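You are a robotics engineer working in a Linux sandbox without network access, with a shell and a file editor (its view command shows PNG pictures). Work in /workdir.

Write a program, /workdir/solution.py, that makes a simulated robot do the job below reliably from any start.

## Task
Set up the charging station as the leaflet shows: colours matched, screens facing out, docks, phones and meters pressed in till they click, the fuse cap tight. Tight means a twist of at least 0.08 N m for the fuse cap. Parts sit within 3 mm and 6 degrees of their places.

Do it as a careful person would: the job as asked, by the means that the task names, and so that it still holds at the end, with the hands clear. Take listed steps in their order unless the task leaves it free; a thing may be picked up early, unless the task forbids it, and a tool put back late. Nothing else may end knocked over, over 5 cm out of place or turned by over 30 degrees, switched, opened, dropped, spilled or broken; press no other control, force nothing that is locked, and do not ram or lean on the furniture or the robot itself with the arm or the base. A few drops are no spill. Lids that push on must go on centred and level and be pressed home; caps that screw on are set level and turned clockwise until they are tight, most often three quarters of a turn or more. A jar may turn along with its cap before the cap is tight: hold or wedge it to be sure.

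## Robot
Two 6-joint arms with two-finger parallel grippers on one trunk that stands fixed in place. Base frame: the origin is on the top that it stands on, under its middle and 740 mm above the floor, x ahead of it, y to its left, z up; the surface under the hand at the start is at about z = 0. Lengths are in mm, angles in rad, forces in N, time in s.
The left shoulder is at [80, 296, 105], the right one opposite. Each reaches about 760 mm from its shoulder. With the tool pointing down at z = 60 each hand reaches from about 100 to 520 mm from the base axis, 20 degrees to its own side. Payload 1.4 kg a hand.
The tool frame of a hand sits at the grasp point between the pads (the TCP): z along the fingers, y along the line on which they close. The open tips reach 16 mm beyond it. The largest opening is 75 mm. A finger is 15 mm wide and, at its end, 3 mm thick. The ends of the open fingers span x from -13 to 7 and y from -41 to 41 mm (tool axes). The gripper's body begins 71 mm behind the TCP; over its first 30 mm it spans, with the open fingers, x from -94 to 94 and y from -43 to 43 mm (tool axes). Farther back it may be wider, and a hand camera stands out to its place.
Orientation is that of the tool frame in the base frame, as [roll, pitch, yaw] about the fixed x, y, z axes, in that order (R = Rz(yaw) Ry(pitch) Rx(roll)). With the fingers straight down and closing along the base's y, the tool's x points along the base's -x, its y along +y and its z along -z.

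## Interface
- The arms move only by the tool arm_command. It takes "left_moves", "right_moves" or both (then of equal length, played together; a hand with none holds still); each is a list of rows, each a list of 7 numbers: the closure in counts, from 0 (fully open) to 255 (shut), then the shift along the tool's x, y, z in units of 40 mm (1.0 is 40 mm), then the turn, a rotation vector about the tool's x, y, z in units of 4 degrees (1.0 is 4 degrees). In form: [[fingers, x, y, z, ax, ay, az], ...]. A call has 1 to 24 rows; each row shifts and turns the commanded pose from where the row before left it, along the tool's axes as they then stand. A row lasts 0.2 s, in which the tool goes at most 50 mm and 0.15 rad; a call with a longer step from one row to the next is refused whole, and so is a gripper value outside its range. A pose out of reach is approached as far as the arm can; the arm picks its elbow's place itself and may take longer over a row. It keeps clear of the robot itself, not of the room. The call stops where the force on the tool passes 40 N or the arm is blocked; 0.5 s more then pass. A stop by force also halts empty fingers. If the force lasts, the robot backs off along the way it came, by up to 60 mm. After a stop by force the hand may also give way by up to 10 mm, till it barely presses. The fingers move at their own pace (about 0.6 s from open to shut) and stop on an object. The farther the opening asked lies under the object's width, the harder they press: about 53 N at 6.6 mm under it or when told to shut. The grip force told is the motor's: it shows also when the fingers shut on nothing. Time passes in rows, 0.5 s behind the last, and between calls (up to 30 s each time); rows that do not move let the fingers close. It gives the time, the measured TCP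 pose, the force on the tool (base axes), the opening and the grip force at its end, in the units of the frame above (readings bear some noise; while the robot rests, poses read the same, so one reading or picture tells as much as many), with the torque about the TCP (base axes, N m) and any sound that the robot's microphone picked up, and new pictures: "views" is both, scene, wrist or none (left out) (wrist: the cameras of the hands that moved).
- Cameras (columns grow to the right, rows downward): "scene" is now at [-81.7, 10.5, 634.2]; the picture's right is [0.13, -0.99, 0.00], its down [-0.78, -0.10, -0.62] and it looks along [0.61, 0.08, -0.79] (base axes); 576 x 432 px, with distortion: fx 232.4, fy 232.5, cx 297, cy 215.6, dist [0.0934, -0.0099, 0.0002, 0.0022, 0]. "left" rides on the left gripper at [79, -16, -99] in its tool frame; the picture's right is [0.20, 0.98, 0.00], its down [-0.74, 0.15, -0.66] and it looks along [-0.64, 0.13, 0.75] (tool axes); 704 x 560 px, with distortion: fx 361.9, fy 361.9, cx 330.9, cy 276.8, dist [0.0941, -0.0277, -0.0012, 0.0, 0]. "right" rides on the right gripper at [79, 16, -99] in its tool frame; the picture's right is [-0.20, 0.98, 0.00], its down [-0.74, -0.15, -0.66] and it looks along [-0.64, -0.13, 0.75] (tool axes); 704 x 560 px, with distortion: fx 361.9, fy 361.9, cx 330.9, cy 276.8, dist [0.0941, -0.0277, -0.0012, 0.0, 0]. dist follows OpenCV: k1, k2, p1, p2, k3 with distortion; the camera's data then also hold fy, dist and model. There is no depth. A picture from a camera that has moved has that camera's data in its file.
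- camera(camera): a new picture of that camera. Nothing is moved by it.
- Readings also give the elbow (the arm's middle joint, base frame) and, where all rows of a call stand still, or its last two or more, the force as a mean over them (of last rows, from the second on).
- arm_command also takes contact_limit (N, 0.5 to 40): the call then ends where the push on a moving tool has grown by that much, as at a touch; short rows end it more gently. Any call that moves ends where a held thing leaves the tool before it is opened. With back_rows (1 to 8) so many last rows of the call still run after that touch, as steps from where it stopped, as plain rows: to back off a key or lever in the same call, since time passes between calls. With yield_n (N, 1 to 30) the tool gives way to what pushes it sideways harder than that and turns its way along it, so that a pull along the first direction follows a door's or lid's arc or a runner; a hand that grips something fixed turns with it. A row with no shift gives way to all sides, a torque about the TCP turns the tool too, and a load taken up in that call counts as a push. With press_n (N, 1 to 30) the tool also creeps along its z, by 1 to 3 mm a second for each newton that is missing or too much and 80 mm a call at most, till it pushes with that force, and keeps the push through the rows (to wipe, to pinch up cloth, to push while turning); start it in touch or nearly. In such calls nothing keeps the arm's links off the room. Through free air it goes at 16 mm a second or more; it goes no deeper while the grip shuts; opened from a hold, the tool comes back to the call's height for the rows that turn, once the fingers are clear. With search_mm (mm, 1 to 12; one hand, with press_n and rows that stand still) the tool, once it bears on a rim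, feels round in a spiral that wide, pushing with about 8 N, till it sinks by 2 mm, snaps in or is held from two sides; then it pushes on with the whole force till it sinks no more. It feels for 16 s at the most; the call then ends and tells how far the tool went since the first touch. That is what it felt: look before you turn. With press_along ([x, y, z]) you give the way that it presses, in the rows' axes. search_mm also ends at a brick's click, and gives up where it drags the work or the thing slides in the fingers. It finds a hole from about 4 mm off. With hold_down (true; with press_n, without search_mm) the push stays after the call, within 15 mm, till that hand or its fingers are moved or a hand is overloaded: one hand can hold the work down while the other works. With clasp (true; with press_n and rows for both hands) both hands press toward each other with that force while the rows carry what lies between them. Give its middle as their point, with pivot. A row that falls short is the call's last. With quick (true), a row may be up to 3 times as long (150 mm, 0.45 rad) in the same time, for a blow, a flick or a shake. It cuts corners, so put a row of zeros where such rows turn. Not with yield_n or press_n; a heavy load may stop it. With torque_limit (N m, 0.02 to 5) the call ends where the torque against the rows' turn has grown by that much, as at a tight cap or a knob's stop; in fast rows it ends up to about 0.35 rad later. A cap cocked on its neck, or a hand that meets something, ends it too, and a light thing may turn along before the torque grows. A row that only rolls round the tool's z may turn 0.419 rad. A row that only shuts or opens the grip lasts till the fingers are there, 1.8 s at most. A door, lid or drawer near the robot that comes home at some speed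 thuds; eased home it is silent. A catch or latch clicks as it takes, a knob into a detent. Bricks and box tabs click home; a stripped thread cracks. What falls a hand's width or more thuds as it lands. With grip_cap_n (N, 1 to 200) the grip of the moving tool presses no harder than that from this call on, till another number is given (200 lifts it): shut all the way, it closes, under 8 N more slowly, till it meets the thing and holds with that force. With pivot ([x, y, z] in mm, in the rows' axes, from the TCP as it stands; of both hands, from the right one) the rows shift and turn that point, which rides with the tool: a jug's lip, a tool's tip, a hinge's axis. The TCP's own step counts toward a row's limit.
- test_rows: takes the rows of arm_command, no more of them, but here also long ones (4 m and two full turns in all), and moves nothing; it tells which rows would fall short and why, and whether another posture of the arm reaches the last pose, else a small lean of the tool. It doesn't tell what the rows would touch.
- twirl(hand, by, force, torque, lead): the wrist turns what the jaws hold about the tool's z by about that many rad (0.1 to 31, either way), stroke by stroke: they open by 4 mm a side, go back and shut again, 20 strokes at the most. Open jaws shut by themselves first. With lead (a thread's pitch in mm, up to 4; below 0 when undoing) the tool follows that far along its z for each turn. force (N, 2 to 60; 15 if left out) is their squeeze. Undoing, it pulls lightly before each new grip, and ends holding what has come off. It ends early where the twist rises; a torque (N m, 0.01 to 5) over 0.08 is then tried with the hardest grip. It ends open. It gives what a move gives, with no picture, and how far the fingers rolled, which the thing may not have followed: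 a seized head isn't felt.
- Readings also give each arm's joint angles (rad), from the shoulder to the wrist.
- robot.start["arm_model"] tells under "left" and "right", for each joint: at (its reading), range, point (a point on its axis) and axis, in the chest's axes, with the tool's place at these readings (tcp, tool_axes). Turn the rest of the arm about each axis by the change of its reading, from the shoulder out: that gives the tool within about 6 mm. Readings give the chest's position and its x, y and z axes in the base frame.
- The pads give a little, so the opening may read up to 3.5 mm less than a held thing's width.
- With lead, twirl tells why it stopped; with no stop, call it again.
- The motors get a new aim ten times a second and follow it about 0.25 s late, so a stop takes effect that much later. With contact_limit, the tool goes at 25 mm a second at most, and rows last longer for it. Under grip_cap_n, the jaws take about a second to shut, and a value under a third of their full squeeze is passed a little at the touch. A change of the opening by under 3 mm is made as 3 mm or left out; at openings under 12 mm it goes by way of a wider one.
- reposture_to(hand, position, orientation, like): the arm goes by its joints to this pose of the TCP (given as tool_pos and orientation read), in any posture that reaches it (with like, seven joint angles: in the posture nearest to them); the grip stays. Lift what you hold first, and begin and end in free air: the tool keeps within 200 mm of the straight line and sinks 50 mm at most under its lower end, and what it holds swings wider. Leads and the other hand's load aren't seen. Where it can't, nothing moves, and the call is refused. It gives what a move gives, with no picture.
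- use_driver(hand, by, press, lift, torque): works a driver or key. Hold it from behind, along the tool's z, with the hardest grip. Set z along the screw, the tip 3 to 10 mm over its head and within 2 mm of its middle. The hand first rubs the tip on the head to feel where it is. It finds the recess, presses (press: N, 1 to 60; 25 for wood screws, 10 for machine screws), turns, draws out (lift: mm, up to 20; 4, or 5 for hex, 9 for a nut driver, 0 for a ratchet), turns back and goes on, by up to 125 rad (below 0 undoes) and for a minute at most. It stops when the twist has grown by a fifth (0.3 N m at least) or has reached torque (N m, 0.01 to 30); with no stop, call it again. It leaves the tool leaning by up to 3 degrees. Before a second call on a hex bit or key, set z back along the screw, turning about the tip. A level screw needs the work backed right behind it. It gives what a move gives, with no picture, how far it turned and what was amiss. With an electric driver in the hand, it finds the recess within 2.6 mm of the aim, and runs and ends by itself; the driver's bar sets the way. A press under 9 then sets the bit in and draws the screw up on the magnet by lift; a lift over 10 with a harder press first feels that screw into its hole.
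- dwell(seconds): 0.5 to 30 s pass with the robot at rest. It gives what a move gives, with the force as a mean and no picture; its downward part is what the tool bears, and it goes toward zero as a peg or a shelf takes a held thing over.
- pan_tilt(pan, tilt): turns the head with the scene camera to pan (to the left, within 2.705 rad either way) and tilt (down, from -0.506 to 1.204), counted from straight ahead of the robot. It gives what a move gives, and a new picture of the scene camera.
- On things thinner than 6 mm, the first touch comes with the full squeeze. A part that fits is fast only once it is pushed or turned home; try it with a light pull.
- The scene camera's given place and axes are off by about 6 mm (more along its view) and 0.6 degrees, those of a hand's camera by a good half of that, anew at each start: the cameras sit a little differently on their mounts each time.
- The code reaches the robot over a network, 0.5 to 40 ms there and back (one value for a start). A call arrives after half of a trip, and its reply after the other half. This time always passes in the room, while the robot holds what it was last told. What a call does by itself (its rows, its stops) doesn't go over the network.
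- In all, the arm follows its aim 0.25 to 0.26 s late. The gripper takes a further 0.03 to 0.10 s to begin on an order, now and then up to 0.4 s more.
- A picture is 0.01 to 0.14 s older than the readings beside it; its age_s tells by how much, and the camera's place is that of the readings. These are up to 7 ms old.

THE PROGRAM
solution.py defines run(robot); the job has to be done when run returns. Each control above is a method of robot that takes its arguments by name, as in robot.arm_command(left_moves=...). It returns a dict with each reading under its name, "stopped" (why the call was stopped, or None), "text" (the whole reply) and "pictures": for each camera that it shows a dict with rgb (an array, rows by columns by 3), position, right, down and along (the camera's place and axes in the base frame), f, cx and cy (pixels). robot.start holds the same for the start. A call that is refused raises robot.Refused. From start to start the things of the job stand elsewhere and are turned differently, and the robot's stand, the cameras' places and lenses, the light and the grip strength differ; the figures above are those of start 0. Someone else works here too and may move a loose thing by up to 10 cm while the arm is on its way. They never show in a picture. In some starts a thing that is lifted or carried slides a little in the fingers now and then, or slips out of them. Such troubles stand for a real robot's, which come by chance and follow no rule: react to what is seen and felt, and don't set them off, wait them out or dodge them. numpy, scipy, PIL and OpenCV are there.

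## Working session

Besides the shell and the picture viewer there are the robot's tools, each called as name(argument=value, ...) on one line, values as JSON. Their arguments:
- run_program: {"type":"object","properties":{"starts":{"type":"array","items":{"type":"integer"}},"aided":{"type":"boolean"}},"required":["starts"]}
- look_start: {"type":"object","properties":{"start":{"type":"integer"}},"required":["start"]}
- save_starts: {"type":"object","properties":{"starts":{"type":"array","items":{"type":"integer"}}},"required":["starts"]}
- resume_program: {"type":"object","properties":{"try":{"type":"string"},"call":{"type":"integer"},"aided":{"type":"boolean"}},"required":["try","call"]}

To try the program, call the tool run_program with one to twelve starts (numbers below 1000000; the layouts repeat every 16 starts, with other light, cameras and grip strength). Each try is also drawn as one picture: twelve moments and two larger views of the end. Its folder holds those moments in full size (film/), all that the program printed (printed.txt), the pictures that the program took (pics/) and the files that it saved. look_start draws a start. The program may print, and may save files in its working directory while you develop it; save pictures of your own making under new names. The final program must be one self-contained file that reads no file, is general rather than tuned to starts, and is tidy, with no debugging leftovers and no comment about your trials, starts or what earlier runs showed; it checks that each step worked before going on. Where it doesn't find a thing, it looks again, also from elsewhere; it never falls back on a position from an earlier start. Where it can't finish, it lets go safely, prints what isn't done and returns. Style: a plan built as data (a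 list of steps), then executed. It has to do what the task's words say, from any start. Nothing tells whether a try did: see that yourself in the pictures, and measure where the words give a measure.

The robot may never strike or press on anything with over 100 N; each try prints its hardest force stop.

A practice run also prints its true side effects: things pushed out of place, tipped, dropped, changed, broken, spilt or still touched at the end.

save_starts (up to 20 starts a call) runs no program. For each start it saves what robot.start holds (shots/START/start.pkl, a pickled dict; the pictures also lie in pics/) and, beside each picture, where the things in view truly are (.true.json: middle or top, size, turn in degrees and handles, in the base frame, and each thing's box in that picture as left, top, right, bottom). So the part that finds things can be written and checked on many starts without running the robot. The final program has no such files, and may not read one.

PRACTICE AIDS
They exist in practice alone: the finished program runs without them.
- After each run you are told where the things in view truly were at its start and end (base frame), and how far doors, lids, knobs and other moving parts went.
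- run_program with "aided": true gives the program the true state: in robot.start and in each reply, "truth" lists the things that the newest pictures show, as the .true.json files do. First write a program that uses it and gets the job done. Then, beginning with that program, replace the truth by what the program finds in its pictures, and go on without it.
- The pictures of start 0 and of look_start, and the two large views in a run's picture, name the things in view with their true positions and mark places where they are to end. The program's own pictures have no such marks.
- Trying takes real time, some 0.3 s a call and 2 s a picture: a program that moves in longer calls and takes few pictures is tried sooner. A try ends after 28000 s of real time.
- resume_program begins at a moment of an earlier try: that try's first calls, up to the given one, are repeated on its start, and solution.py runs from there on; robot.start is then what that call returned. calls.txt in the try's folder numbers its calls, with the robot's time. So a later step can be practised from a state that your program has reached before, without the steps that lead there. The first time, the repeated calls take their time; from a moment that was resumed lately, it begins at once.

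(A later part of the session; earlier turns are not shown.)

```bash
cd /workdir && cat src/55_room.py src/60_route.py
```

```text
# ---------------------------------------------------------------- things, seats and free space

FREE = 14.0


def block(x, y, z, T=np.eye(4)):
    """A box between the given bounds, as the pose of its middle and its half sizes."""
    low, high = np.array([x, y, z], float).T
    return T @ pose((low + high) / 2), (high - low) / 2


def depth_in(P, T, half):
    """How far points lie outside a box (below 0: inside)."""
    d = abs((P - T[:3, 3].astype(P.dtype)) @ T[:3, :3].astype(P.dtype)) - half.astype(P.dtype)
    out = np.maximum(d, 0)
    return np.sqrt(np.einsum("...k,...k", out, out)) + np.minimum(np.maximum(np.maximum(d[..., 0], d[..., 1]), d[..., 2]), 0)


def skin(T, half, spacing, radius=0.0):
    """Balls (x, y, z, radius) over the surface of a box."""
    grid = np.array(list(itertools.product(*[np.linspace(-1, 1, int(2 * h / spacing) + 2) for h in half])))
    P = apply(T, grid[abs(grid).max(1) == 1] * half)
    return np.c_[P, np.full(len(P), radius)]


@functools.lru_cache
def hand_balls(side, opening):
    """Groups of balls that cover a hand: each finger, the body and the camera."""
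    finger = []
    for z in np.arange(16, -60, -4.5):
        far = np.interp(-z, (-16, 10, 25, 37, 45, 52, 58), (-7, -25, -39, -52, -67, -84, -95))
        thick, spare = np.interp(-z, (-16, 10, 48, 60), (3, 7.5, 19, 21)), np.interp(-z, (0, 60), (0, 2))
        finger += [(x, thick + opening / 2, z, spare) for x in np.linspace(far, 7, int((7 - far) / 7) + 2)]
        finger += [(far, y + opening / 2, z, spare) for y in np.arange(0, thick - 1, 5)] + [(7, opening / 2, z, 0)]
    body = skin(*block((-89, 3), (-38, 38), (-100, -68)), 13, 9)
    camera = np.array([87, -16 if side == "left" else 16, -108, 26.0])
    stalk = np.linspace((-20, 0, -130, 15), camera - (0, 0, 0, 11), 7)
    motor = [(-44, 0, z, 42) for z in (-115, -140, -166)]
    return [np.array(finger), np.array(finger) * (1, -1, 1, 1), body, np.r_[[camera], stalk, motor]]


@functools.lru_cache
def guard_balls(side, opening):
    """The balls round a hand that the robot itself keeps off the arm's own foot and upper arm."""
    finger = [(0, 2, 10, 17), (0, 2, -15, 17), (0, 10, -50, 24), (-40, 10, -50, 24), (-85, 10, -55, 24)]
    body = [(87, -16 if side == "left" else 16, -103, 29), (35, 0, -116, 20), (-44, 0, -140, 26)]
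    return np.array([(x, s * (y + opening / 2), z, r) for x, y, z, r in finger for s in (-1, 1)]
                    + [(x, y, -84, 14) for x in (-80, -44, -8) for y in (-30, 30)] + body)


def off_line(P, a, b):
    """How far points lie from the stretch between a and b."""
    share = np.clip(((P - a) * (b - a)).sum(-1) / norm(b - a) ** 2, 0, 1)
    return norm(P - a - share[..., None] * (b - a))


class Thing:
    """Anything on the bench. T is its pose (None while its place is unknown) and seat what it stands in."""

    def __init__(self, name, kind, shape):
        self.name, self.kind, self.shape = name, kind, shape
        self.T = self.seat = None
        self.blocks = [block(*np.c_[solid.points.min(0), solid.points.max(0)]) for solid in shape.solids]
        if kind == "leaflet":
            self.blocks = [block((-3, 60), (-218, 218), (0, 306), pose(R=rot(Y, np.radians(31.8))))]
        self.corners = np.concatenate([solid.points for solid in shape.solids])
        self.middle = (self.corners.min(0) + self.corners.max(0)) / 2
        self.radius = norm(self.corners - self.middle).max()
        self.balls = np.concatenate([skin(T, half, self.radius / 8 + 2) for T, half in self.blocks])
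        self.roughness = spread(0.1, 0.06) if kind == "station" else spread(0.3, np.degrees(0.3 / self.radius))


class Seat:
    """A place for a part on a base thing (None: the bench). The hand sets the part in by depth; let go, it sinks by drop.

    The way in is narrow from the height mouth down. A part is to end in its home.
    """

    def __init__(self, base, offset, depth=0.0, play=spread((1.5, 1.5, 0.5), (1, 1, 3)), home=False, clicks=False,
                 drop=0.0, mouth=None):
        self.base, self.offset, self.depth, self.play = base, offset, depth, play
        self.home, self.clicks, self.drop, self.mouth = home, clicks, drop, mouth or depth

    @property
    def T(self):
        return self.base.T @ self.offset if self.base else self.offset

    def but(self, **changes):
        other = copy.copy(self)
        vars(other).update(changes)
        return other

    def turned(self, yaw):
        return self.but(offset=self.offset @ pose(R=rot(Z, yaw)))

    def loosely(self):
        """The same place for a part that is not pressed home."""
        short = 2.0 * self.clicks
        return self.but(offset=shifted(self.offset, short * Z), depth=self.depth - short, mouth=self.mouth - short,
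                        home=False, clicks=False)

    def same(self, other):
        return other is not None and other.base is self.base and norm(other.offset[:2, 3] - self.offset[:2, 3]) < 1


def at_home(part):
    return part.seat is not None and part.seat.home


class Room:
    """What an arm has to keep off. The fixed parts are given from the station, which stands among them."""

    AROUND_STATION = [block((-900, 900), (-900, 900), (-200, -STATION_TOP + MAT)),
                      block((330, 500), (-900, 900), (-50, 900)), block((-900, 500), (-800, -630), (-50, 900)),
                      block((-250, 330), (520, 900), (-50, 70)), block((130, 330), (500, 900), (-50, 230)),
                      block((5, 35), (-218, 182), (-40, -26))]
    AROUND_ROBOT = [block((-130, 55), (-50, 50), (0, 700)), block((10, 105), (255, 345), (0, 140)),
                    block((10, 105), (-345, -255), (0, 140))]

    def __init__(self, arm, other_hand, things, survey):
        self.arm, station = arm, things[0]
        self.blocks = [(None, station.T @ T, half) for T, half in self.AROUND_STATION]
        self.blocks += [(None, T, half) for T, half in self.AROUND_ROBOT]
        self.blocks.append((None, *block((-100, 115), (-70, 70), (-215, 20), other_hand)))
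        for thing in things:
            if thing.T is not None:
                grow = np.clip(1.5 * survey.sway(thing, station) - 3, 0, 20) * np.array([1, 1, 0.2])
                self.blocks += [(thing, thing.T @ T, half + grow) for T, half in thing.blocks]

    def with_thing(self, thing, T):
        """The same room with one thing elsewhere."""
        room = copy.copy(self)
        room.blocks = [b for b in self.blocks if b[0] is not thing] + [(thing, T @ B, half) for B, half in thing.blocks]
        return room

    def distance(self, T, balls, without=(), limit=40.0, floor=True):
        """How far a group of balls, at each of the poses T, stays from everything (up to a limit)."""
        out = np.full(len(T), limit)
        middle = (balls[:, :3].min(0) + balls[:, :3].max(0)) / 2
        centres, size = T[:, :3, :3] @ middle + T[:, :3, 3], (norm(balls[:, :3] - middle) + balls[:, 3]).max()
        P = (balls[:, :3] @ T[:, :3, :3].transpose(0, 2, 1) + T[:, None, :3, 3]).astype(np.float32)
        for thing, place, half in self.blocks[not floor:]:
            if thing is None or thing not in without:
                near = depth_in(centres, place, half) < size + out
                if near.any():
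                    out[near] = np.minimum(out[near], (depth_in(P[near], place, half) - balls[:, 3]).min(1))
        return out

    def off_itself(self, q, opening):
        """How far the hand stays from where the robot would halt it for its own arm's sake."""
        T, joints, _ = self.arm.chain.forward(self.arm.motor_angles(q))
        balls, foot = guard_balls(self.arm.side, round(opening)), joints[0, 0] * (1, 1, 0)
        P = balls[:, :3] @ T[:, :3, :3].transpose(0, 2, 1) + T[:, None, :3, 3]
        return (np.minimum(off_line(P, foot, foot + 82 * Z) - 56, off_line(P, joints[:, [1]], joints[:, [2]]) - 31) - balls[:, 3]).min(1)

    def clearance(self, q, opening, load=None, without=()):
        """How far the arm stays from everything. load: a part and its pose in the hand."""
        T, joints, _ = self.arm.chain.forward(q)
        without = (*without, load[0]) if load else without
        out = np.min([self.distance(T, balls, without) for balls in hand_balls(self.arm.side, round(opening))], 0)
        links = np.stack([joints[:, 2], (joints[:, 2] + joints[:, 3]) / 2, joints[:, 3], joints[:, 4]], 1)
        out = np.minimum(out, np.min([depth_in(links, place, half) for _, place, half in self.blocks], (0, 2)) - 42)
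        out = np.minimum(out, self.off_itself(q, opening))
        return np.minimum(out, self.distance(T @ load[1], load[0].balls, without)) if load else out

    def way_out(self, T, opening, load=None, rise=0.0, least=1.0):
        """Tool poses that lead from T, first straight up by rise, into free air; None where there are none."""
        start = shifted(T, rise * Z)
        if rise:
            q, margin = self.arm.solve([shifted(T, h * Z) for h in np.linspace(0, rise, 4)])
            if margin.min() < 0.01 or self.clearance(q, opening, without=load[:1] if load else ()).min() < least:
                return None
        back = unit((T[:3, 0] - T[:3, 2]) * (1, 1, 0))
        ways = unit([Z, Z + 0.5 * back, -T[:3, 2], Z + 1.2 * back, 0.3 * Z + back])
        lengths = np.arange(0, 130, 6.0)
        q, margin = self.arm.solve([shifted(start, way * length) for way in ways for length in lengths])
        clear = np.where(margin > 0.01, self.clearance(q, opening, load), -9).reshape(len(ways), -1)
        fine = np.minimum.accumulate(clear, 1) >= np.minimum(least, clear[:, :1] - 0.3)
        cost = np.where(fine & (clear > FREE + 2), lengths + 8 * np.arange(len(ways))[:, None], np.inf)
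        way, length = np.unravel_index(cost.argmin(), cost.shape)
        return [start, shifted(start, ways[way] * lengths[length])] if np.isfinite(cost.min()) and clear[0, 0] > least - 3 else None

    def passable(self, a, b, opening, load, least):
        count = int(travel(a, b) / 14) + 2
        return all(self.clearance(np.linspace(a, b, count)[part], opening, load).min() > least
                   for part in (slice(count // 2 % 6, None, 6), slice(None)))

    def path(self, a, b, opening, load=None):
        """Joint angles that lead from a to b through free air, by at most two corners; None where there are none."""
        least = min(FREE, self.clearance([a, b], opening, load).min() - 2)
        if self.passable(a, b, opening, load, least):
            return [b]
        chance, count = np.random.default_rng(0), 260
        T = self.arm.chain.forward(a + (b - a) * chance.uniform(-0.2, 1.2, (count, 1)).clip(0, 1))[0]
        T[:, :3, 3] += chance.normal((-0.6, 0, 1), 0.9, (count, 3)) * chance.uniform(20, 110, (count, 1))
        q, margin = self.arm.solve(T)
        q = np.r_[q[margin > 0.03], self.arm.parked + chance.normal(0, 0.3, (30, 6))]
        q = q[(self.clearance(q, opening, load) > FREE + 8) & (self.arm.chain.margin(q) > 0.03)]
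        q = q[np.argsort(travel(a, q) + travel(q, b))]
        first, last = [], []
        for corner in q[:90]:
            ends = [self.passable(corner, end, opening, load, least) for end in (a, b)]
            if all(ends):
                return [corner, b]
            pairs = [(corner, other) for other in last if ends[0]] + [(other, corner) for other in first if ends[1]]
            for one, two in sorted(pairs, key=lambda pair: travel(*pair))[:3]:
                if self.passable(one, two, opening, load, least):
                    return [one, two, b]
            first, last = first + [corner] * ends[0], last + [corner] * ends[1]
        return None


def travel(a, b):
    """Roughly how far the hand goes between two sets of joint angles, in mm."""
    return norm((b - a) * (450, 420, 380, 260, 200, 130))

# ---------------------------------------------------------------- choosing grips

# For each kind of part: the points where it is pinched, the best tilt of the hand, and its width
# across y and across x where it may be gripped that way.
HANDLING = {
    "fuse": ([(0, 0, 30)], 25, 6.3, None), "cap": ([(0, 0, 17)], 20, 22, None),
    "rest": ([(0, 0, 68), (0, 0, 54), (0, 0, 42)], 24, 50, None), "dock": ([(-3, 0, 25), (5, 0, 24)], 32, 40, 28),
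    "phone": ([(0, 0, 102), (0, 0, 88), (0, 0, 74)], 24, 58, None), "meter": ([(0, 0, 48)], 32, 24, None),
}
ROUND = ("fuse", "cap")
REGRIP = 2.0


class Grip:
    """A way for one arm to hold a part: T is the tool's pose in the part's frame."""

    def __init__(self, arm, T, width, cost):
        self.arm, self.T, self.width, self.cost = arm, T, width, cost
        self.opening = min(width + 11, WIDEST)


def grips_for(kind, arm):
    points, best, wide, deep = HANDLING[kind]
    headings = range(0, 360, 15) if kind in ROUND else range(0, 360, 90 if deep else 180)
    grips = []
    for heading, tilt, (k, point) in itertools.product(headings, range(0, 70, 4), enumerate(points)):
        T = pose(point, tool_axes(heading, tilt)) @ pose(-PINCH)
        width = deep if deep and heading % 180 else wide
        grips.append(Grip(arm, T, width, ((tilt - best) / 25) ** 2 + (0.8 if deep else 0.1) * k + 0.3 * (width != wide)))
    return grips


def foot_in_sight(grip):
    """Whether the hand's camera sees the foot of a part that is held this way, and what lies just under it."""
    Q = apply(inv(grip.arm.mount) @ inv(grip.T), (0, 0, -8))
    return -Q[1] / Q[2] < 0.68


class Router:
    """Finds the grips, and places for a change of grip, by which a part gets from where it is into a seat."""

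    def __init__(self, part, rooms, setbacks):
        self.part, self.rooms, self.setbacks = part, rooms, setbacks
        self.grips = [grip for arm in rooms for grip in grips_for(part.kind, arm)]
        self.poses = np.array([grip.T for grip in self.grips])

    def reach_costs(self, T, seat):
        """For each grip on the part at T: a cost that grows near the ends of the arm's reach and near poses that failed."""
        cost = np.full(len(self.grips), np.inf)
        for arm in self.rooms:
            these = np.array([grip.arm is arm for grip in self.grips])
            tools = T @ self.poses[these]
            raised = tools.copy()
            raised[:, 2, 3] += seat.depth + 15
            margin = np.minimum(arm.solve(tools)[1], arm.solve(raised)[1])
            cost[these] = np.where(margin > 0.04, np.exp(-margin / 0.12), np.inf)
            for failed in self.setbacks[arm]:
                apart = norm(tools[:, :3, 3] - failed[:3, 3]) / 40 + norm((tools - failed)[:, :3, :3].reshape(-1, 9)) / 0.7
                cost[these] += 3 * np.exp(-apart ** 2)
        return cost

    def crowding(self, T, seat, usable):
        """For each usable grip on the part at T: a cost that grows as the open hand nears other things or they block its view."""
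        cost = np.full(len(self.grips), np.inf)
        for arm, opening in {(grip.arm, grip.opening) for grip in self.grips}:
            these = usable & np.array([grip.arm is arm and grip.opening == opening for grip in self.grips])
            if these.any():
                room, tools = self.rooms[arm], T @ self.poses[these]
                clear = room.clearance(arm.solve(tools)[0], opening, without=[self.part])
                sight = np.c_[np.linspace(arm.mount[:3, 3], 16 * Z, 13)[2:-2], np.zeros(9)]
                blind = room.distance(tools, sight, [self.part], 1.0) < 0
                cost[these] = np.where(clear > 1.0, 1.5 * np.exp(-clear / 4) + 1.5 * blind, np.inf)
        if seat.base and seat is not self.part.seat:
            cost += [(seat.base.kind == "rack") + (0 if foot_in_sight(grip) else 2.5) for grip in self.grips]
        return cost

    def open_to(self, T, seat, grip):
        """Whether the hand gets to and from the part at T, both empty and loaded."""
        room = self.rooms[grip.arm].with_thing(self.part, T)
        return bool(room.way_out(T @ grip.T, grip.opening)
                    and room.way_out(T @ grip.T, grip.width, (self.part, inv(grip.T)), seat.depth + 5))

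    def route(self, goals, stages=(), hops=1):
        """The cost and the legs (grip, seat) of the cheapest way into one of the goal seats."""
        seats = [self.part.seat, *goals, *stages]
        poses = [self.part.T] + [seat.T for seat in seats[1:]]
        costs = np.array([self.reach_costs(T, seat) for T, seat in zip(poses, seats)])
        own = np.array([grip.cost for grip in self.grips])
        looked, opened = set(), set()
        for _ in range(400):
            cost, legs = self.cheapest(costs, own, len(goals), hops)
            if not np.isfinite(cost):
                break
            visits = [(at, g) for g, *ends in legs for at in ends]
            fresh = [at for at, _ in visits if at not in looked]
            if fresh:
                costs[fresh[0]] += self.crowding(poses[fresh[0]], seats[fresh[0]], np.isfinite(costs[fresh[0]]))
                looked.add(fresh[0])
                continue
            for at, g in visits:
                if (at, g) not in opened and not self.open_to(poses[at], seats[at], self.grips[g]):
                    costs[at, g] = np.inf
                    break
                opened.add((at, g))
            else:
                return cost + REGRIP * (hops - 1), [(self.grips[g], seats[end]) for g, _, end in legs]
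        return np.inf, []

    @staticmethod
    def cheapest(costs, own, goals, hops):
        """The cost and the legs (grip, from, to) of the cheapest way from place 0 to one of the places 1 to goals."""
        so_far, history = np.r_[0, np.full(len(costs) - 1, np.inf)], []
        for _ in range(hops):
            picks = so_far[:, None] + costs + own
            puts = picks.min(0) + costs
            history.append((picks.argmin(0), puts.argmin(1)))
            so_far = puts.min(1)
            at, best = 1 + so_far[1:1 + goals].argmin(), so_far[1:1 + goals].min()
            so_far[:1 + goals] = np.inf
        legs = []
        for origins, grips in history[::-1]:
            legs.insert(0, (grips[at], origins[grips[at]], at))
            at = legs[0][1]
        return best, legs
```

```bash
cd /workdir && cat src/65_bench.py src/70_worker.py
```

```text
# ---------------------------------------------------------------- keeping track of the bench

SLOT_PLAY = {"phone": spread((0.8, 0.8, 0.3), (0.7, 2, 1)), "rest": spread((0.8, 0.8, 0.3), (0.7, 2.5, 1)),
             "meter": spread((1.2, 1.2, 0.5), (5, 5, 4)), "fuse": spread((0.6, 0.6, 0.3), (3, 3, 0.1))}
SNUG = spread((0.25, 0.25, 0.6), (0.4, 0.8, 0.5))
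GRIP_PLAY, GRIP_SLIDE = spread((1.2, 0.7, 1.2), (1.2, 2, 1.5)), spread((4, 1, 4), (2, 8, 3))
GRIP_CREEP = spread((0.3, 0.15, 0.3), (0.2, 0.5, 0.25))
BENCH_TOP = 1.2


def level_doubt(mm, yaw):
    """The doubt of something that stands level on the bench."""
    return spread((mm, mm, 1.0), (0.7, 0.7, yaw))


class Bench:
    """The things of the job and their seats, found and followed in pictures."""

    def __init__(self, robot):
        self.robot, self.arms = robot, [Arm(robot, side) for side in ("left", "right")]
        self.station, self.leaflet = Thing("station", "station", STATION), Thing("leaflet", "leaflet", LEAFLET)
        self.racks = {kind: Thing(kind + " rack", "rack", rack_shape(kind)) for kind in RACKS}
        self.fuse, self.cap = Thing("fuse", "fuse", FUSE), Thing("fuse cap", "cap", CAP)
        self.rests = [Thing("back rest", "rest", REST) for _ in BAYS]
        self.meters = [Thing("meter", "meter", METER) for _ in BAYS]
        self.docks = {bay: Thing(bay + " dock", "dock", dock_shape(bay)) for bay in BAYS}
        self.phones = {bay: Thing(bay + " phone", "phone", phone_shape(bay)) for bay in BAYS}
        stock = {"phone": self.phones.values(), "rest": self.rests, "meter": [*self.meters, self.fuse]}
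        self.things = [self.station, self.leaflet, *self.racks.values(), self.cap, *self.docks.values(),
                       *itertools.chain(*stock.values())]
        self.slots = {}
        for kind, parts in stock.items():
            (_, _, top), feet = RACKS[kind]
            for part, foot in zip(parts, feet):
                part.seat = Seat(self.racks[kind], pose(foot), top - foot[2], SLOT_PLAY[part.kind])
                self.slots.setdefault(part.kind, []).append(part.seat)
        self.seats = {
            "fuse": Seat(self.station, pose((*HOLDER, -4)), 13.5, spread(0.3, (1.5, 1.5, 0.1)), home=True, drop=8.4),
            "cap": Seat(self.station, pose((*HOLDER, 6.5)), 13.5, spread((0.3, 0.3, 2), (1, 1, 0.1)), home=True, mouth=3.5)}
        for bay, y in BAYS.items():
            for kind, depth in (("rest", 20), ("dock", 8.5), ("meter", 10)):
                self.seats[kind, bay] = Seat(self.station, pose((HOLES[kind][0], y, -depth)), depth, SNUG,
                                             home=True, clicks=kind != "rest")
            self.seats["phone", bay] = Seat(self.docks[bay], pose((10, 0, 20.1)), 6.4, SNUG, home=True, clicks=True)
        self.survey, self.unsure, self.missing = Survey(self.arms, self.things), {self.racks["phone"]}, set()
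        self.setbacks = {arm: [] for arm in self.arms}

    def other(self, arm):
        return self.arms[arm is self.arms[0]]

    def room(self, arm, other_parked=True):
        other = self.other(arm)
        return Room(arm, other.chain.forward(other.parked if other_parked else other.angles)[0][0], self.things, self.survey)

    def parts_in(self, base):
        return [part for part in self.things if part.seat and part.seat.base is base]

    def occupant(self, seat):
        return next((part for part in self.things if seat.same(part.seat)), None)

    def put(self, thing, T, cov):
        """Notes that a thing stands on the bench at T, with all that is in it."""
        self.survey.put(thing, T, cov)
        for part in self.parts_in(thing):
            self.seat(part, part.seat)
        if thing.kind in HANDLING:
            thing.seat = Seat(None, T)

    def seat(self, part, seat):
        part.seat = seat
        self.survey.put(part, shifted(seat.T, -seat.drop * Z), seat.play, seat.base)

    def others(self, thing):
        return [(other.shape, other.T, min(1.5 + self.survey.sway(other, thing) / 2, 6)) for other in self.things
                if other is not thing and other.T is not None]

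    def see(self, view, thing):
        """Looks for a thing where it is believed to be, and learns from it if it is there."""
        if thing.T is None:
            return False
        doubt = self.survey.doubt(view, thing)
        fit = Fit(view, thing.shape, thing.T, 2 * doubt + 4 * thing.roughness, self.others(thing))
        if np.trace(doubt[:3, :3]) > 30 and fit.support > 0.5:
            fit = Fit(view, thing.shape, fit.T, 0.2 * doubt + 4 * thing.roughness, self.others(thing))
        return self.accept(view, thing, fit)

    def accept(self, view, thing, fit):
        count, support = {"station": (45, 0.8), "rack": (18, 0.8), "leaflet": (60, 0.5)}.get(thing.kind, (20, 0.65))
        good = fit.count >= count and fit.support >= support
        if good:
            self.survey.learn(view, thing, fit)
        return good

    def head_view(self, pan=0.12, tilt=1.0):
        return self.survey.view(self.robot.pan_tilt(pan=pan, tilt=tilt)["pictures"]["scene"])

    def hand_view(self, arm):
        """A view from the hand, from its last move if that took one, set right by the station or else by what stands in it."""
        if arm.side not in (arm.reply.get("pictures") or {}):
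            arm.reply = {**arm.reply, "pictures": self.robot.camera(camera=arm.side)["pictures"]}
        view = self.survey.view(arm.reply["pictures"][arm.side], arm)
        view.holds_part = arm.held is not None and self.see_held(view)
        view.shows_station = self.see(view, self.station)
        for part in self.things if not view.shows_station else ():
            if at_home(part) and part.kind in ("phone", "rest", "meter"):
                self.see(view, part)
        return view

    def see_held(self, view):
        """Measures how the part sits in the hand. What was known of that is kept, unless the part has plainly slid."""
        arm = view.arm
        tool, back = view.T @ inv(arm.mount), carry_over(inv(pose(PINCH)) @ arm.in_hand)
        snug, loose, creep = (back @ play @ back.T for play in (GRIP_PLAY, GRIP_SLIDE, GRIP_CREEP))
        arm.hold_doubt = snug if arm.hold_doubt is None else arm.hold_doubt + creep
        held, view.blinds = view.blinds[1:], view.blinds[:1]
        others = [(thing.shape, thing.T, 1.0) for thing in self.things if thing.T is not None]
        fit = Fit(view, arm.held.shape, tool @ arm.in_hand, snug, others)
        if fit.support < 0.8:
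            wide = Fit(view, arm.held.shape, tool @ arm.in_hand, loose, others)
            fit = wide if wide.support > max(fit.support + 0.08, 0.7) else fit
        if fit.count < 15 or fit.support < (0.64 if fit.count < 200 else 0.55):
            view.blinds += held
            return False
        soften = np.linalg.inv(np.eye(6) + fit.info @ arm.held.roughness)
        pull = soften @ (fit.info + fit.prior) @ gap(fit.guess, fit.T)
        steady, slid = (np.linalg.inv(soften @ fit.info + prior) for prior in (np.linalg.inv(arm.hold_doubt), fit.prior))
        arm.hold_doubt = slid if pull @ (slid - steady) @ pull > 14 else steady
        arm.in_hand = arm.in_hand @ step(arm.hold_doubt @ pull)
        self.survey.locate(view)
        return True

    def mount_camera(self, arm):
        """Finds where the camera sits on the hand, from the fingers in its picture."""
        view = View(arm.reply["pictures"][arm.side], arm.gains)
        view.T, view.blinds = arm.nominal_mount, [(PALM, np.eye(4), 0)]
        A = carry_over(inv(view.T))
        fit = Fit(view, finger_shape(round(arm.opening)), np.eye(4), A @ spread((2, 2, 4), 0.3) @ A.T)
        if fit.support > arm.mount_support:
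            arm.mount, arm.mount_support = inv(fit.T) @ arm.nominal_mount, fit.support

    def spot_station(self, view):
        """Finds the station in a view that may be far off, first by its coloured labels."""
        around = None if self.station.T is None else self.station.T[:3, 3]
        for T in spot_sketch(view, station_sketch(), STATION_TOP, (-8, 0, 8), around)[:2]:
            if around is None:
                self.survey.put(self.station, T, spread((40, 40, 0.3), (0.1, 0.1, 5)))
            doubt = self.survey.doubt(view, self.station) * 0.5
            for shape, share in ((LABELS, 1), (STATION, 0.3), (STATION, 0.05)):
                fit = Fit(view, shape, T, doubt * share, self.others(self.station))
                T = fit.T
            if self.accept(view, self.station, fit):
                return True
        if around is None:
            self.station.T = None
        return False

    def spot_rack(self, view, rack):
        """Finds a rack afresh. A match from the head that its edges do not confirm is kept for a closer look."""
        kind, saved = rack.name.split()[0], self.survey.save()
        feet = [part.seat.offset[:3, 3] for part in self.parts_in(rack) if part.kind == kind]
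        matches = spot_sketch(view, rack_sketch(kind, feet), MAT, range(-40, 41, 10), None if rack.T is None else rack.T[:3, 3])
        for T in matches:
            self.put(rack, T, level_doubt(12, 4))
            if self.see(view, rack):
                return True
        self.survey.restore(saved)
        if matches and not view.arm:
            self.put(rack, matches[0], level_doubt(12, 4))
        return False

    def blobs(self, view, part):
        """Places on the bench where the view shows something that may be the part, the likeliest first."""
        known = [(apply(thing.T, solid.points), 4 if thing.kind == "station" else 9) for thing in self.things
                 if thing.T is not None and thing is not part and thing.kind not in ("leaflet", "dock")
                 for solid in thing.shape.solids]
        known.append((apply(self.leaflet.T, [(x, y, z) for x, z in ((14, 23), (160, 258)) for y in (-213, 213)]), 0))
        look, size = ("dark", 23) if part.kind == "cap" else (part.name.split()[0], 38)
        return [(score, spot) for score, spot in spot_blobs(view, look, size, 14, known)
                if -600 < spot[1] - self.station.T[1, 3] < 500]

    def identify(self, view, part, spot):
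        """Fits a loose part to a blob, trying every way round. Says whether one way is clearly the right one."""
        self.put(part, flat_pose(*spot[:2], BENCH_TOP), level_doubt(7, 0.1 if part.kind in ROUND else 14))
        doubt, others = self.survey.doubt(view, part), self.others(part)
        fits = [Fit(view, part.shape, part.T @ pose(R=rot(Z, yaw)), doubt, others)
                for yaw in np.radians(range(0, 360, 360 if part.kind in ROUND else 30))]
        best = max(fits, key=lambda fit: fit.support)
        rival = max([fit.support for fit in fits if abs(gap(best.T, fit.T)[5]) > 0.5], default=0)
        if best.support < max(0.75, rival + 0.05) or best.seen < 0.4:
            return False
        self.put(part, flat_pose(*best.T[:2, 3], BENCH_TOP, yaw_of(best.T)), level_doubt(7, 0.1 if part.kind in ROUND else 5))
        return self.accept(view, part, best)

    def sort_phones(self, view):
        """Tells by their colours which phone stands in which slot of the rack."""
        seats = [phone.seat for phone in self.phones.values()]
        rim = [(x, y, z) for x, z in ((0, 124), (-5, 122)) for y in range(-20, 21, 4)]
        pixels = [view.project(apply(seat.T, rim))[None] for seat in seats]
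        shares = np.array([[view.sample(uv, colour_maps(view)[bay]).mean() for uv in pixels] for bay in BAYS])
        order = max(itertools.permutations(range(len(BAYS))), key=lambda slots: shares[range(len(BAYS)), slots].sum())
        for phone, slot in zip(self.phones.values(), order):
            self.seat(phone, seats[slot])
        return shares[range(len(BAYS)), order].min() > 0.25

# ---------------------------------------------------------------- moving about and looking

class Worker(Bench):
    """Moves the arms about the bench and finds what is not where it was believed to be."""

    def travel(self, arm, goal, opening=None, look=False):
        """Takes a hand through free air to joint angles, with the other one out of the way."""
        other = self.other(arm)
        if travel(other.angles, other.parked) > 60:
            self.park(other)
        self.move(arm, goal, opening, look)

    def move(self, arm, goal, opening=None, look=False):
        room, load = self.room(arm, other_parked=False), (arm.held, arm.in_hand) if arm.held else None
        if room.clearance(arm.angles, arm.opening, load)[0] < FREE - 5:
            way = room.way_out(arm.tool, arm.opening, load, least=-30) or [shifted(arm.tool, 30 * Z)]
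            arm.follow(arm.line(way[-1]), 0.3)
        arm.settle()
        path = room.path(arm.angles, goal, max(arm.opening, opening or 0), load)
        if path is None:
            raise Trouble("there is no free way for the hand")
        if arm.follow(path, 0.7 if load else 1.0, opening=opening, look=look):
            raise Trouble("the arm was stopped on its way")

    def park(self, arm):
        self.move(arm, arm.parked)

    def viewpoints(self, point, distance, arms=None):
        """Places (arm, joint angles) from which a hand sees a point, the best first and each unlike those before."""
        places = []
        for arm in arms or self.arms:
            reach = point - arm.chain.points[0]
            bearing = np.degrees(np.arctan2(reach[1], reach[0]))
            ways = np.array(list(itertools.product(range(-75, 76, 15), range(0, 61, 12), (1, 1.3, 1.7))))
            T = np.array([pose(point, tool_axes(bearing + turn, tilt)) @ pose(-far * distance * Z) for turn, tilt, far in ways])
            q, margin = arm.solve(T)
            fine = margin > 0.08
            fine[fine] = self.room(arm).clearance(q[fine], WIDEST) > 28
            for angles, tool, (_, tilt, far) in zip(q[fine], T[fine], ways[fine]):
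                eye, spots = (tool @ arm.mount)[:3, 3], point + 12 * np.r_[np.eye(3), -np.eye(3)[:2]]
                hidden = sum(solid.hides(apply(inv(thing.T), eye), apply(inv(thing.T), spots)) for thing in self.things
                             if thing.T is not None and norm(apply(thing.T, thing.middle) - point) > 20
                             for solid in thing.shape.solids if thing.T[2, 3] + solid.points[:, 2].max() > point[2] + 5)
                cost = (2 * far + ((tilt - 20) / 30) ** 2 + 4 * np.mean(hidden > 0) + norm(reach) / 150
                        + abs(np.arctan2(tool[1, 0], -tool[0, 0])) * 0.6 + travel(arm.angles, angles) / 1500)
                places.append((cost, arm, angles, eye))
        places.sort(key=lambda place: place[0])
        while places:
            _, arm, angles, eye = places[0]
            yield arm, angles
            places = [place for place in places if norm(place[3] - eye) > 90]

    def views_of(self, point, distance, count, arms=None):
        """Up to count views of a point from different sides."""
        for arm, angles in itertools.islice(self.viewpoints(point, distance, arms), count):
            try:
                self.travel(arm, angles, WIDEST, look=True)
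            except Trouble:
                continue
            self.mount_camera(arm)
            yield self.hand_view(arm)

    def head_views(self):
        """Views of the whole bench, with the arms out of the way in one manner after another."""
        for swing, pan, tilt in ((0, 0.12, 1.0), (-0.45, 0.3, 1.1), (0.5, -0.1, 0.9)):
            for arm in self.arms:
                goal = arm.parked + swing * np.eye(6)[0] * (1 if arm.side == "left" else -0.4)
                if travel(arm.angles, goal) > 60:
                    self.move(arm, goal) if self.station.T is not None else arm.follow(goal, look=True)
            yield self.head_view(pan, tilt)

    def survey_bench(self):
        """Lifts the hands out of the way and finds the station, the racks and the loose parts."""
        for arm in self.arms:
            arm.follow(np.r_[arm.line(pose(arm.tool[:3, 3] + (-10, 0, 75), tool_axes(0, 25))), [arm.parked]], look=True)
            self.mount_camera(arm)
        for view in self.head_views():
            if self.station.T is None:
                if not self.spot_station(view):
                    continue
                self.survey.put(self.leaflet, self.station.T @ pose((145, -15, -36)), spread((4, 45, 1), (0.3, 1, 1)), self.station)
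                self.see(view, self.leaflet)
            self.see(view, self.station)
            for rack in self.racks.values():
                if rack.T is None:
                    self.spot_rack(view, rack)
            if self.racks["phone"].T is not None:
                self.sort_phones(view)
            for part in (*self.docks.values(), self.cap):
                for _, spot in self.blobs(view, part)[:1] if part.T is None else []:
                    self.put(part, flat_pose(*spot[:2], BENCH_TOP), level_doubt(8, 0.1))
                    self.unsure.add(part)
            if all(thing.T is not None for thing in self.things):
                break
        if self.station.T is None:
            raise Trouble("the station was not found")

    def calibrate(self, arm):
        """Lets a hand look at the station until its errors are known."""
        good = 0
        for view in self.views_of(apply(self.station.T, (0, 40 if arm.side == "left" else -70, 0)), 170, 5, [arm]):
            good += view.shows_station or self.spot_station(view)
            self.glance(view)
            if good == 2:
                return
        raise Trouble(f"the {arm.side} hand did not find the station")

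    def glance(self, view):
        """Learns from the racks and loose parts that happen to show."""
        for thing in self.things[2:]:
            if thing.T is not None and thing not in self.unsure and not (thing.seat and thing.seat.base) and view.shows(thing):
                self.see(view, thing)

    def find(self, part):
        """Looks at a part from near by, and searches for it if it is not there."""
        for attempt in range(4):
            if attempt or part.T is None:
                self.search(part, attempt)
            if part.T is not None:
                for view in self.views_of(apply(part.T, part.middle), 95, 2):
                    if self.recognise(view, part):
                        return
        raise Missing(part)

    def recognise(self, view, part):
        """Whether a view shows a part, where it is believed to be or not far from there."""
        base = part.seat.base
        if base and base.kind == "rack":
            return self.see_in_rack(view, part) or self.spot_rack(view, base) and self.see_in_rack(view, part)
        if part not in self.unsure and self.see(view, part):
            return True
        saved = self.survey.save()
        if base:
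            self.survey.put(part, part.T, spread(3, 3), base)
            found = self.see(view, part)
        else:
            near = [spot for _, spot in self.blobs(view, part) if norm(spot - part.T[:3, 3]) < 140]
            found = any(self.identify(view, part, spot) for spot in near[:2])
        if found:
            self.unsure.discard(part)
        else:
            self.survey.restore(saved)
        return found

    def see_in_rack(self, view, part):
        rack = part.seat.base
        if self.see(view, rack) and rack in self.unsure and self.sort_phones(view):
            self.unsure.discard(rack)
        for other in self.parts_in(rack):
            if other is not part:
                self.see(view, other)
        return self.see(view, part)

    def search(self, part, attempt):
        """Looks over the whole bench for a part, or for the rack that it is in."""
        view = next(itertools.islice(self.head_views(), max(attempt - 1, 0), None))
        self.see(view, self.station)
        if part.seat and part.seat.base:
            if part.seat.base.kind == "rack":
                self.spot_rack(view, part.seat.base)
        elif part.kind in ("dock", "cap"):
            for _, spot in self.blobs(view, part)[:1]:
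                self.put(part, flat_pose(*spot[:2], BENCH_TOP), level_doubt(8, 0.1))
                self.unsure.add(part)
```

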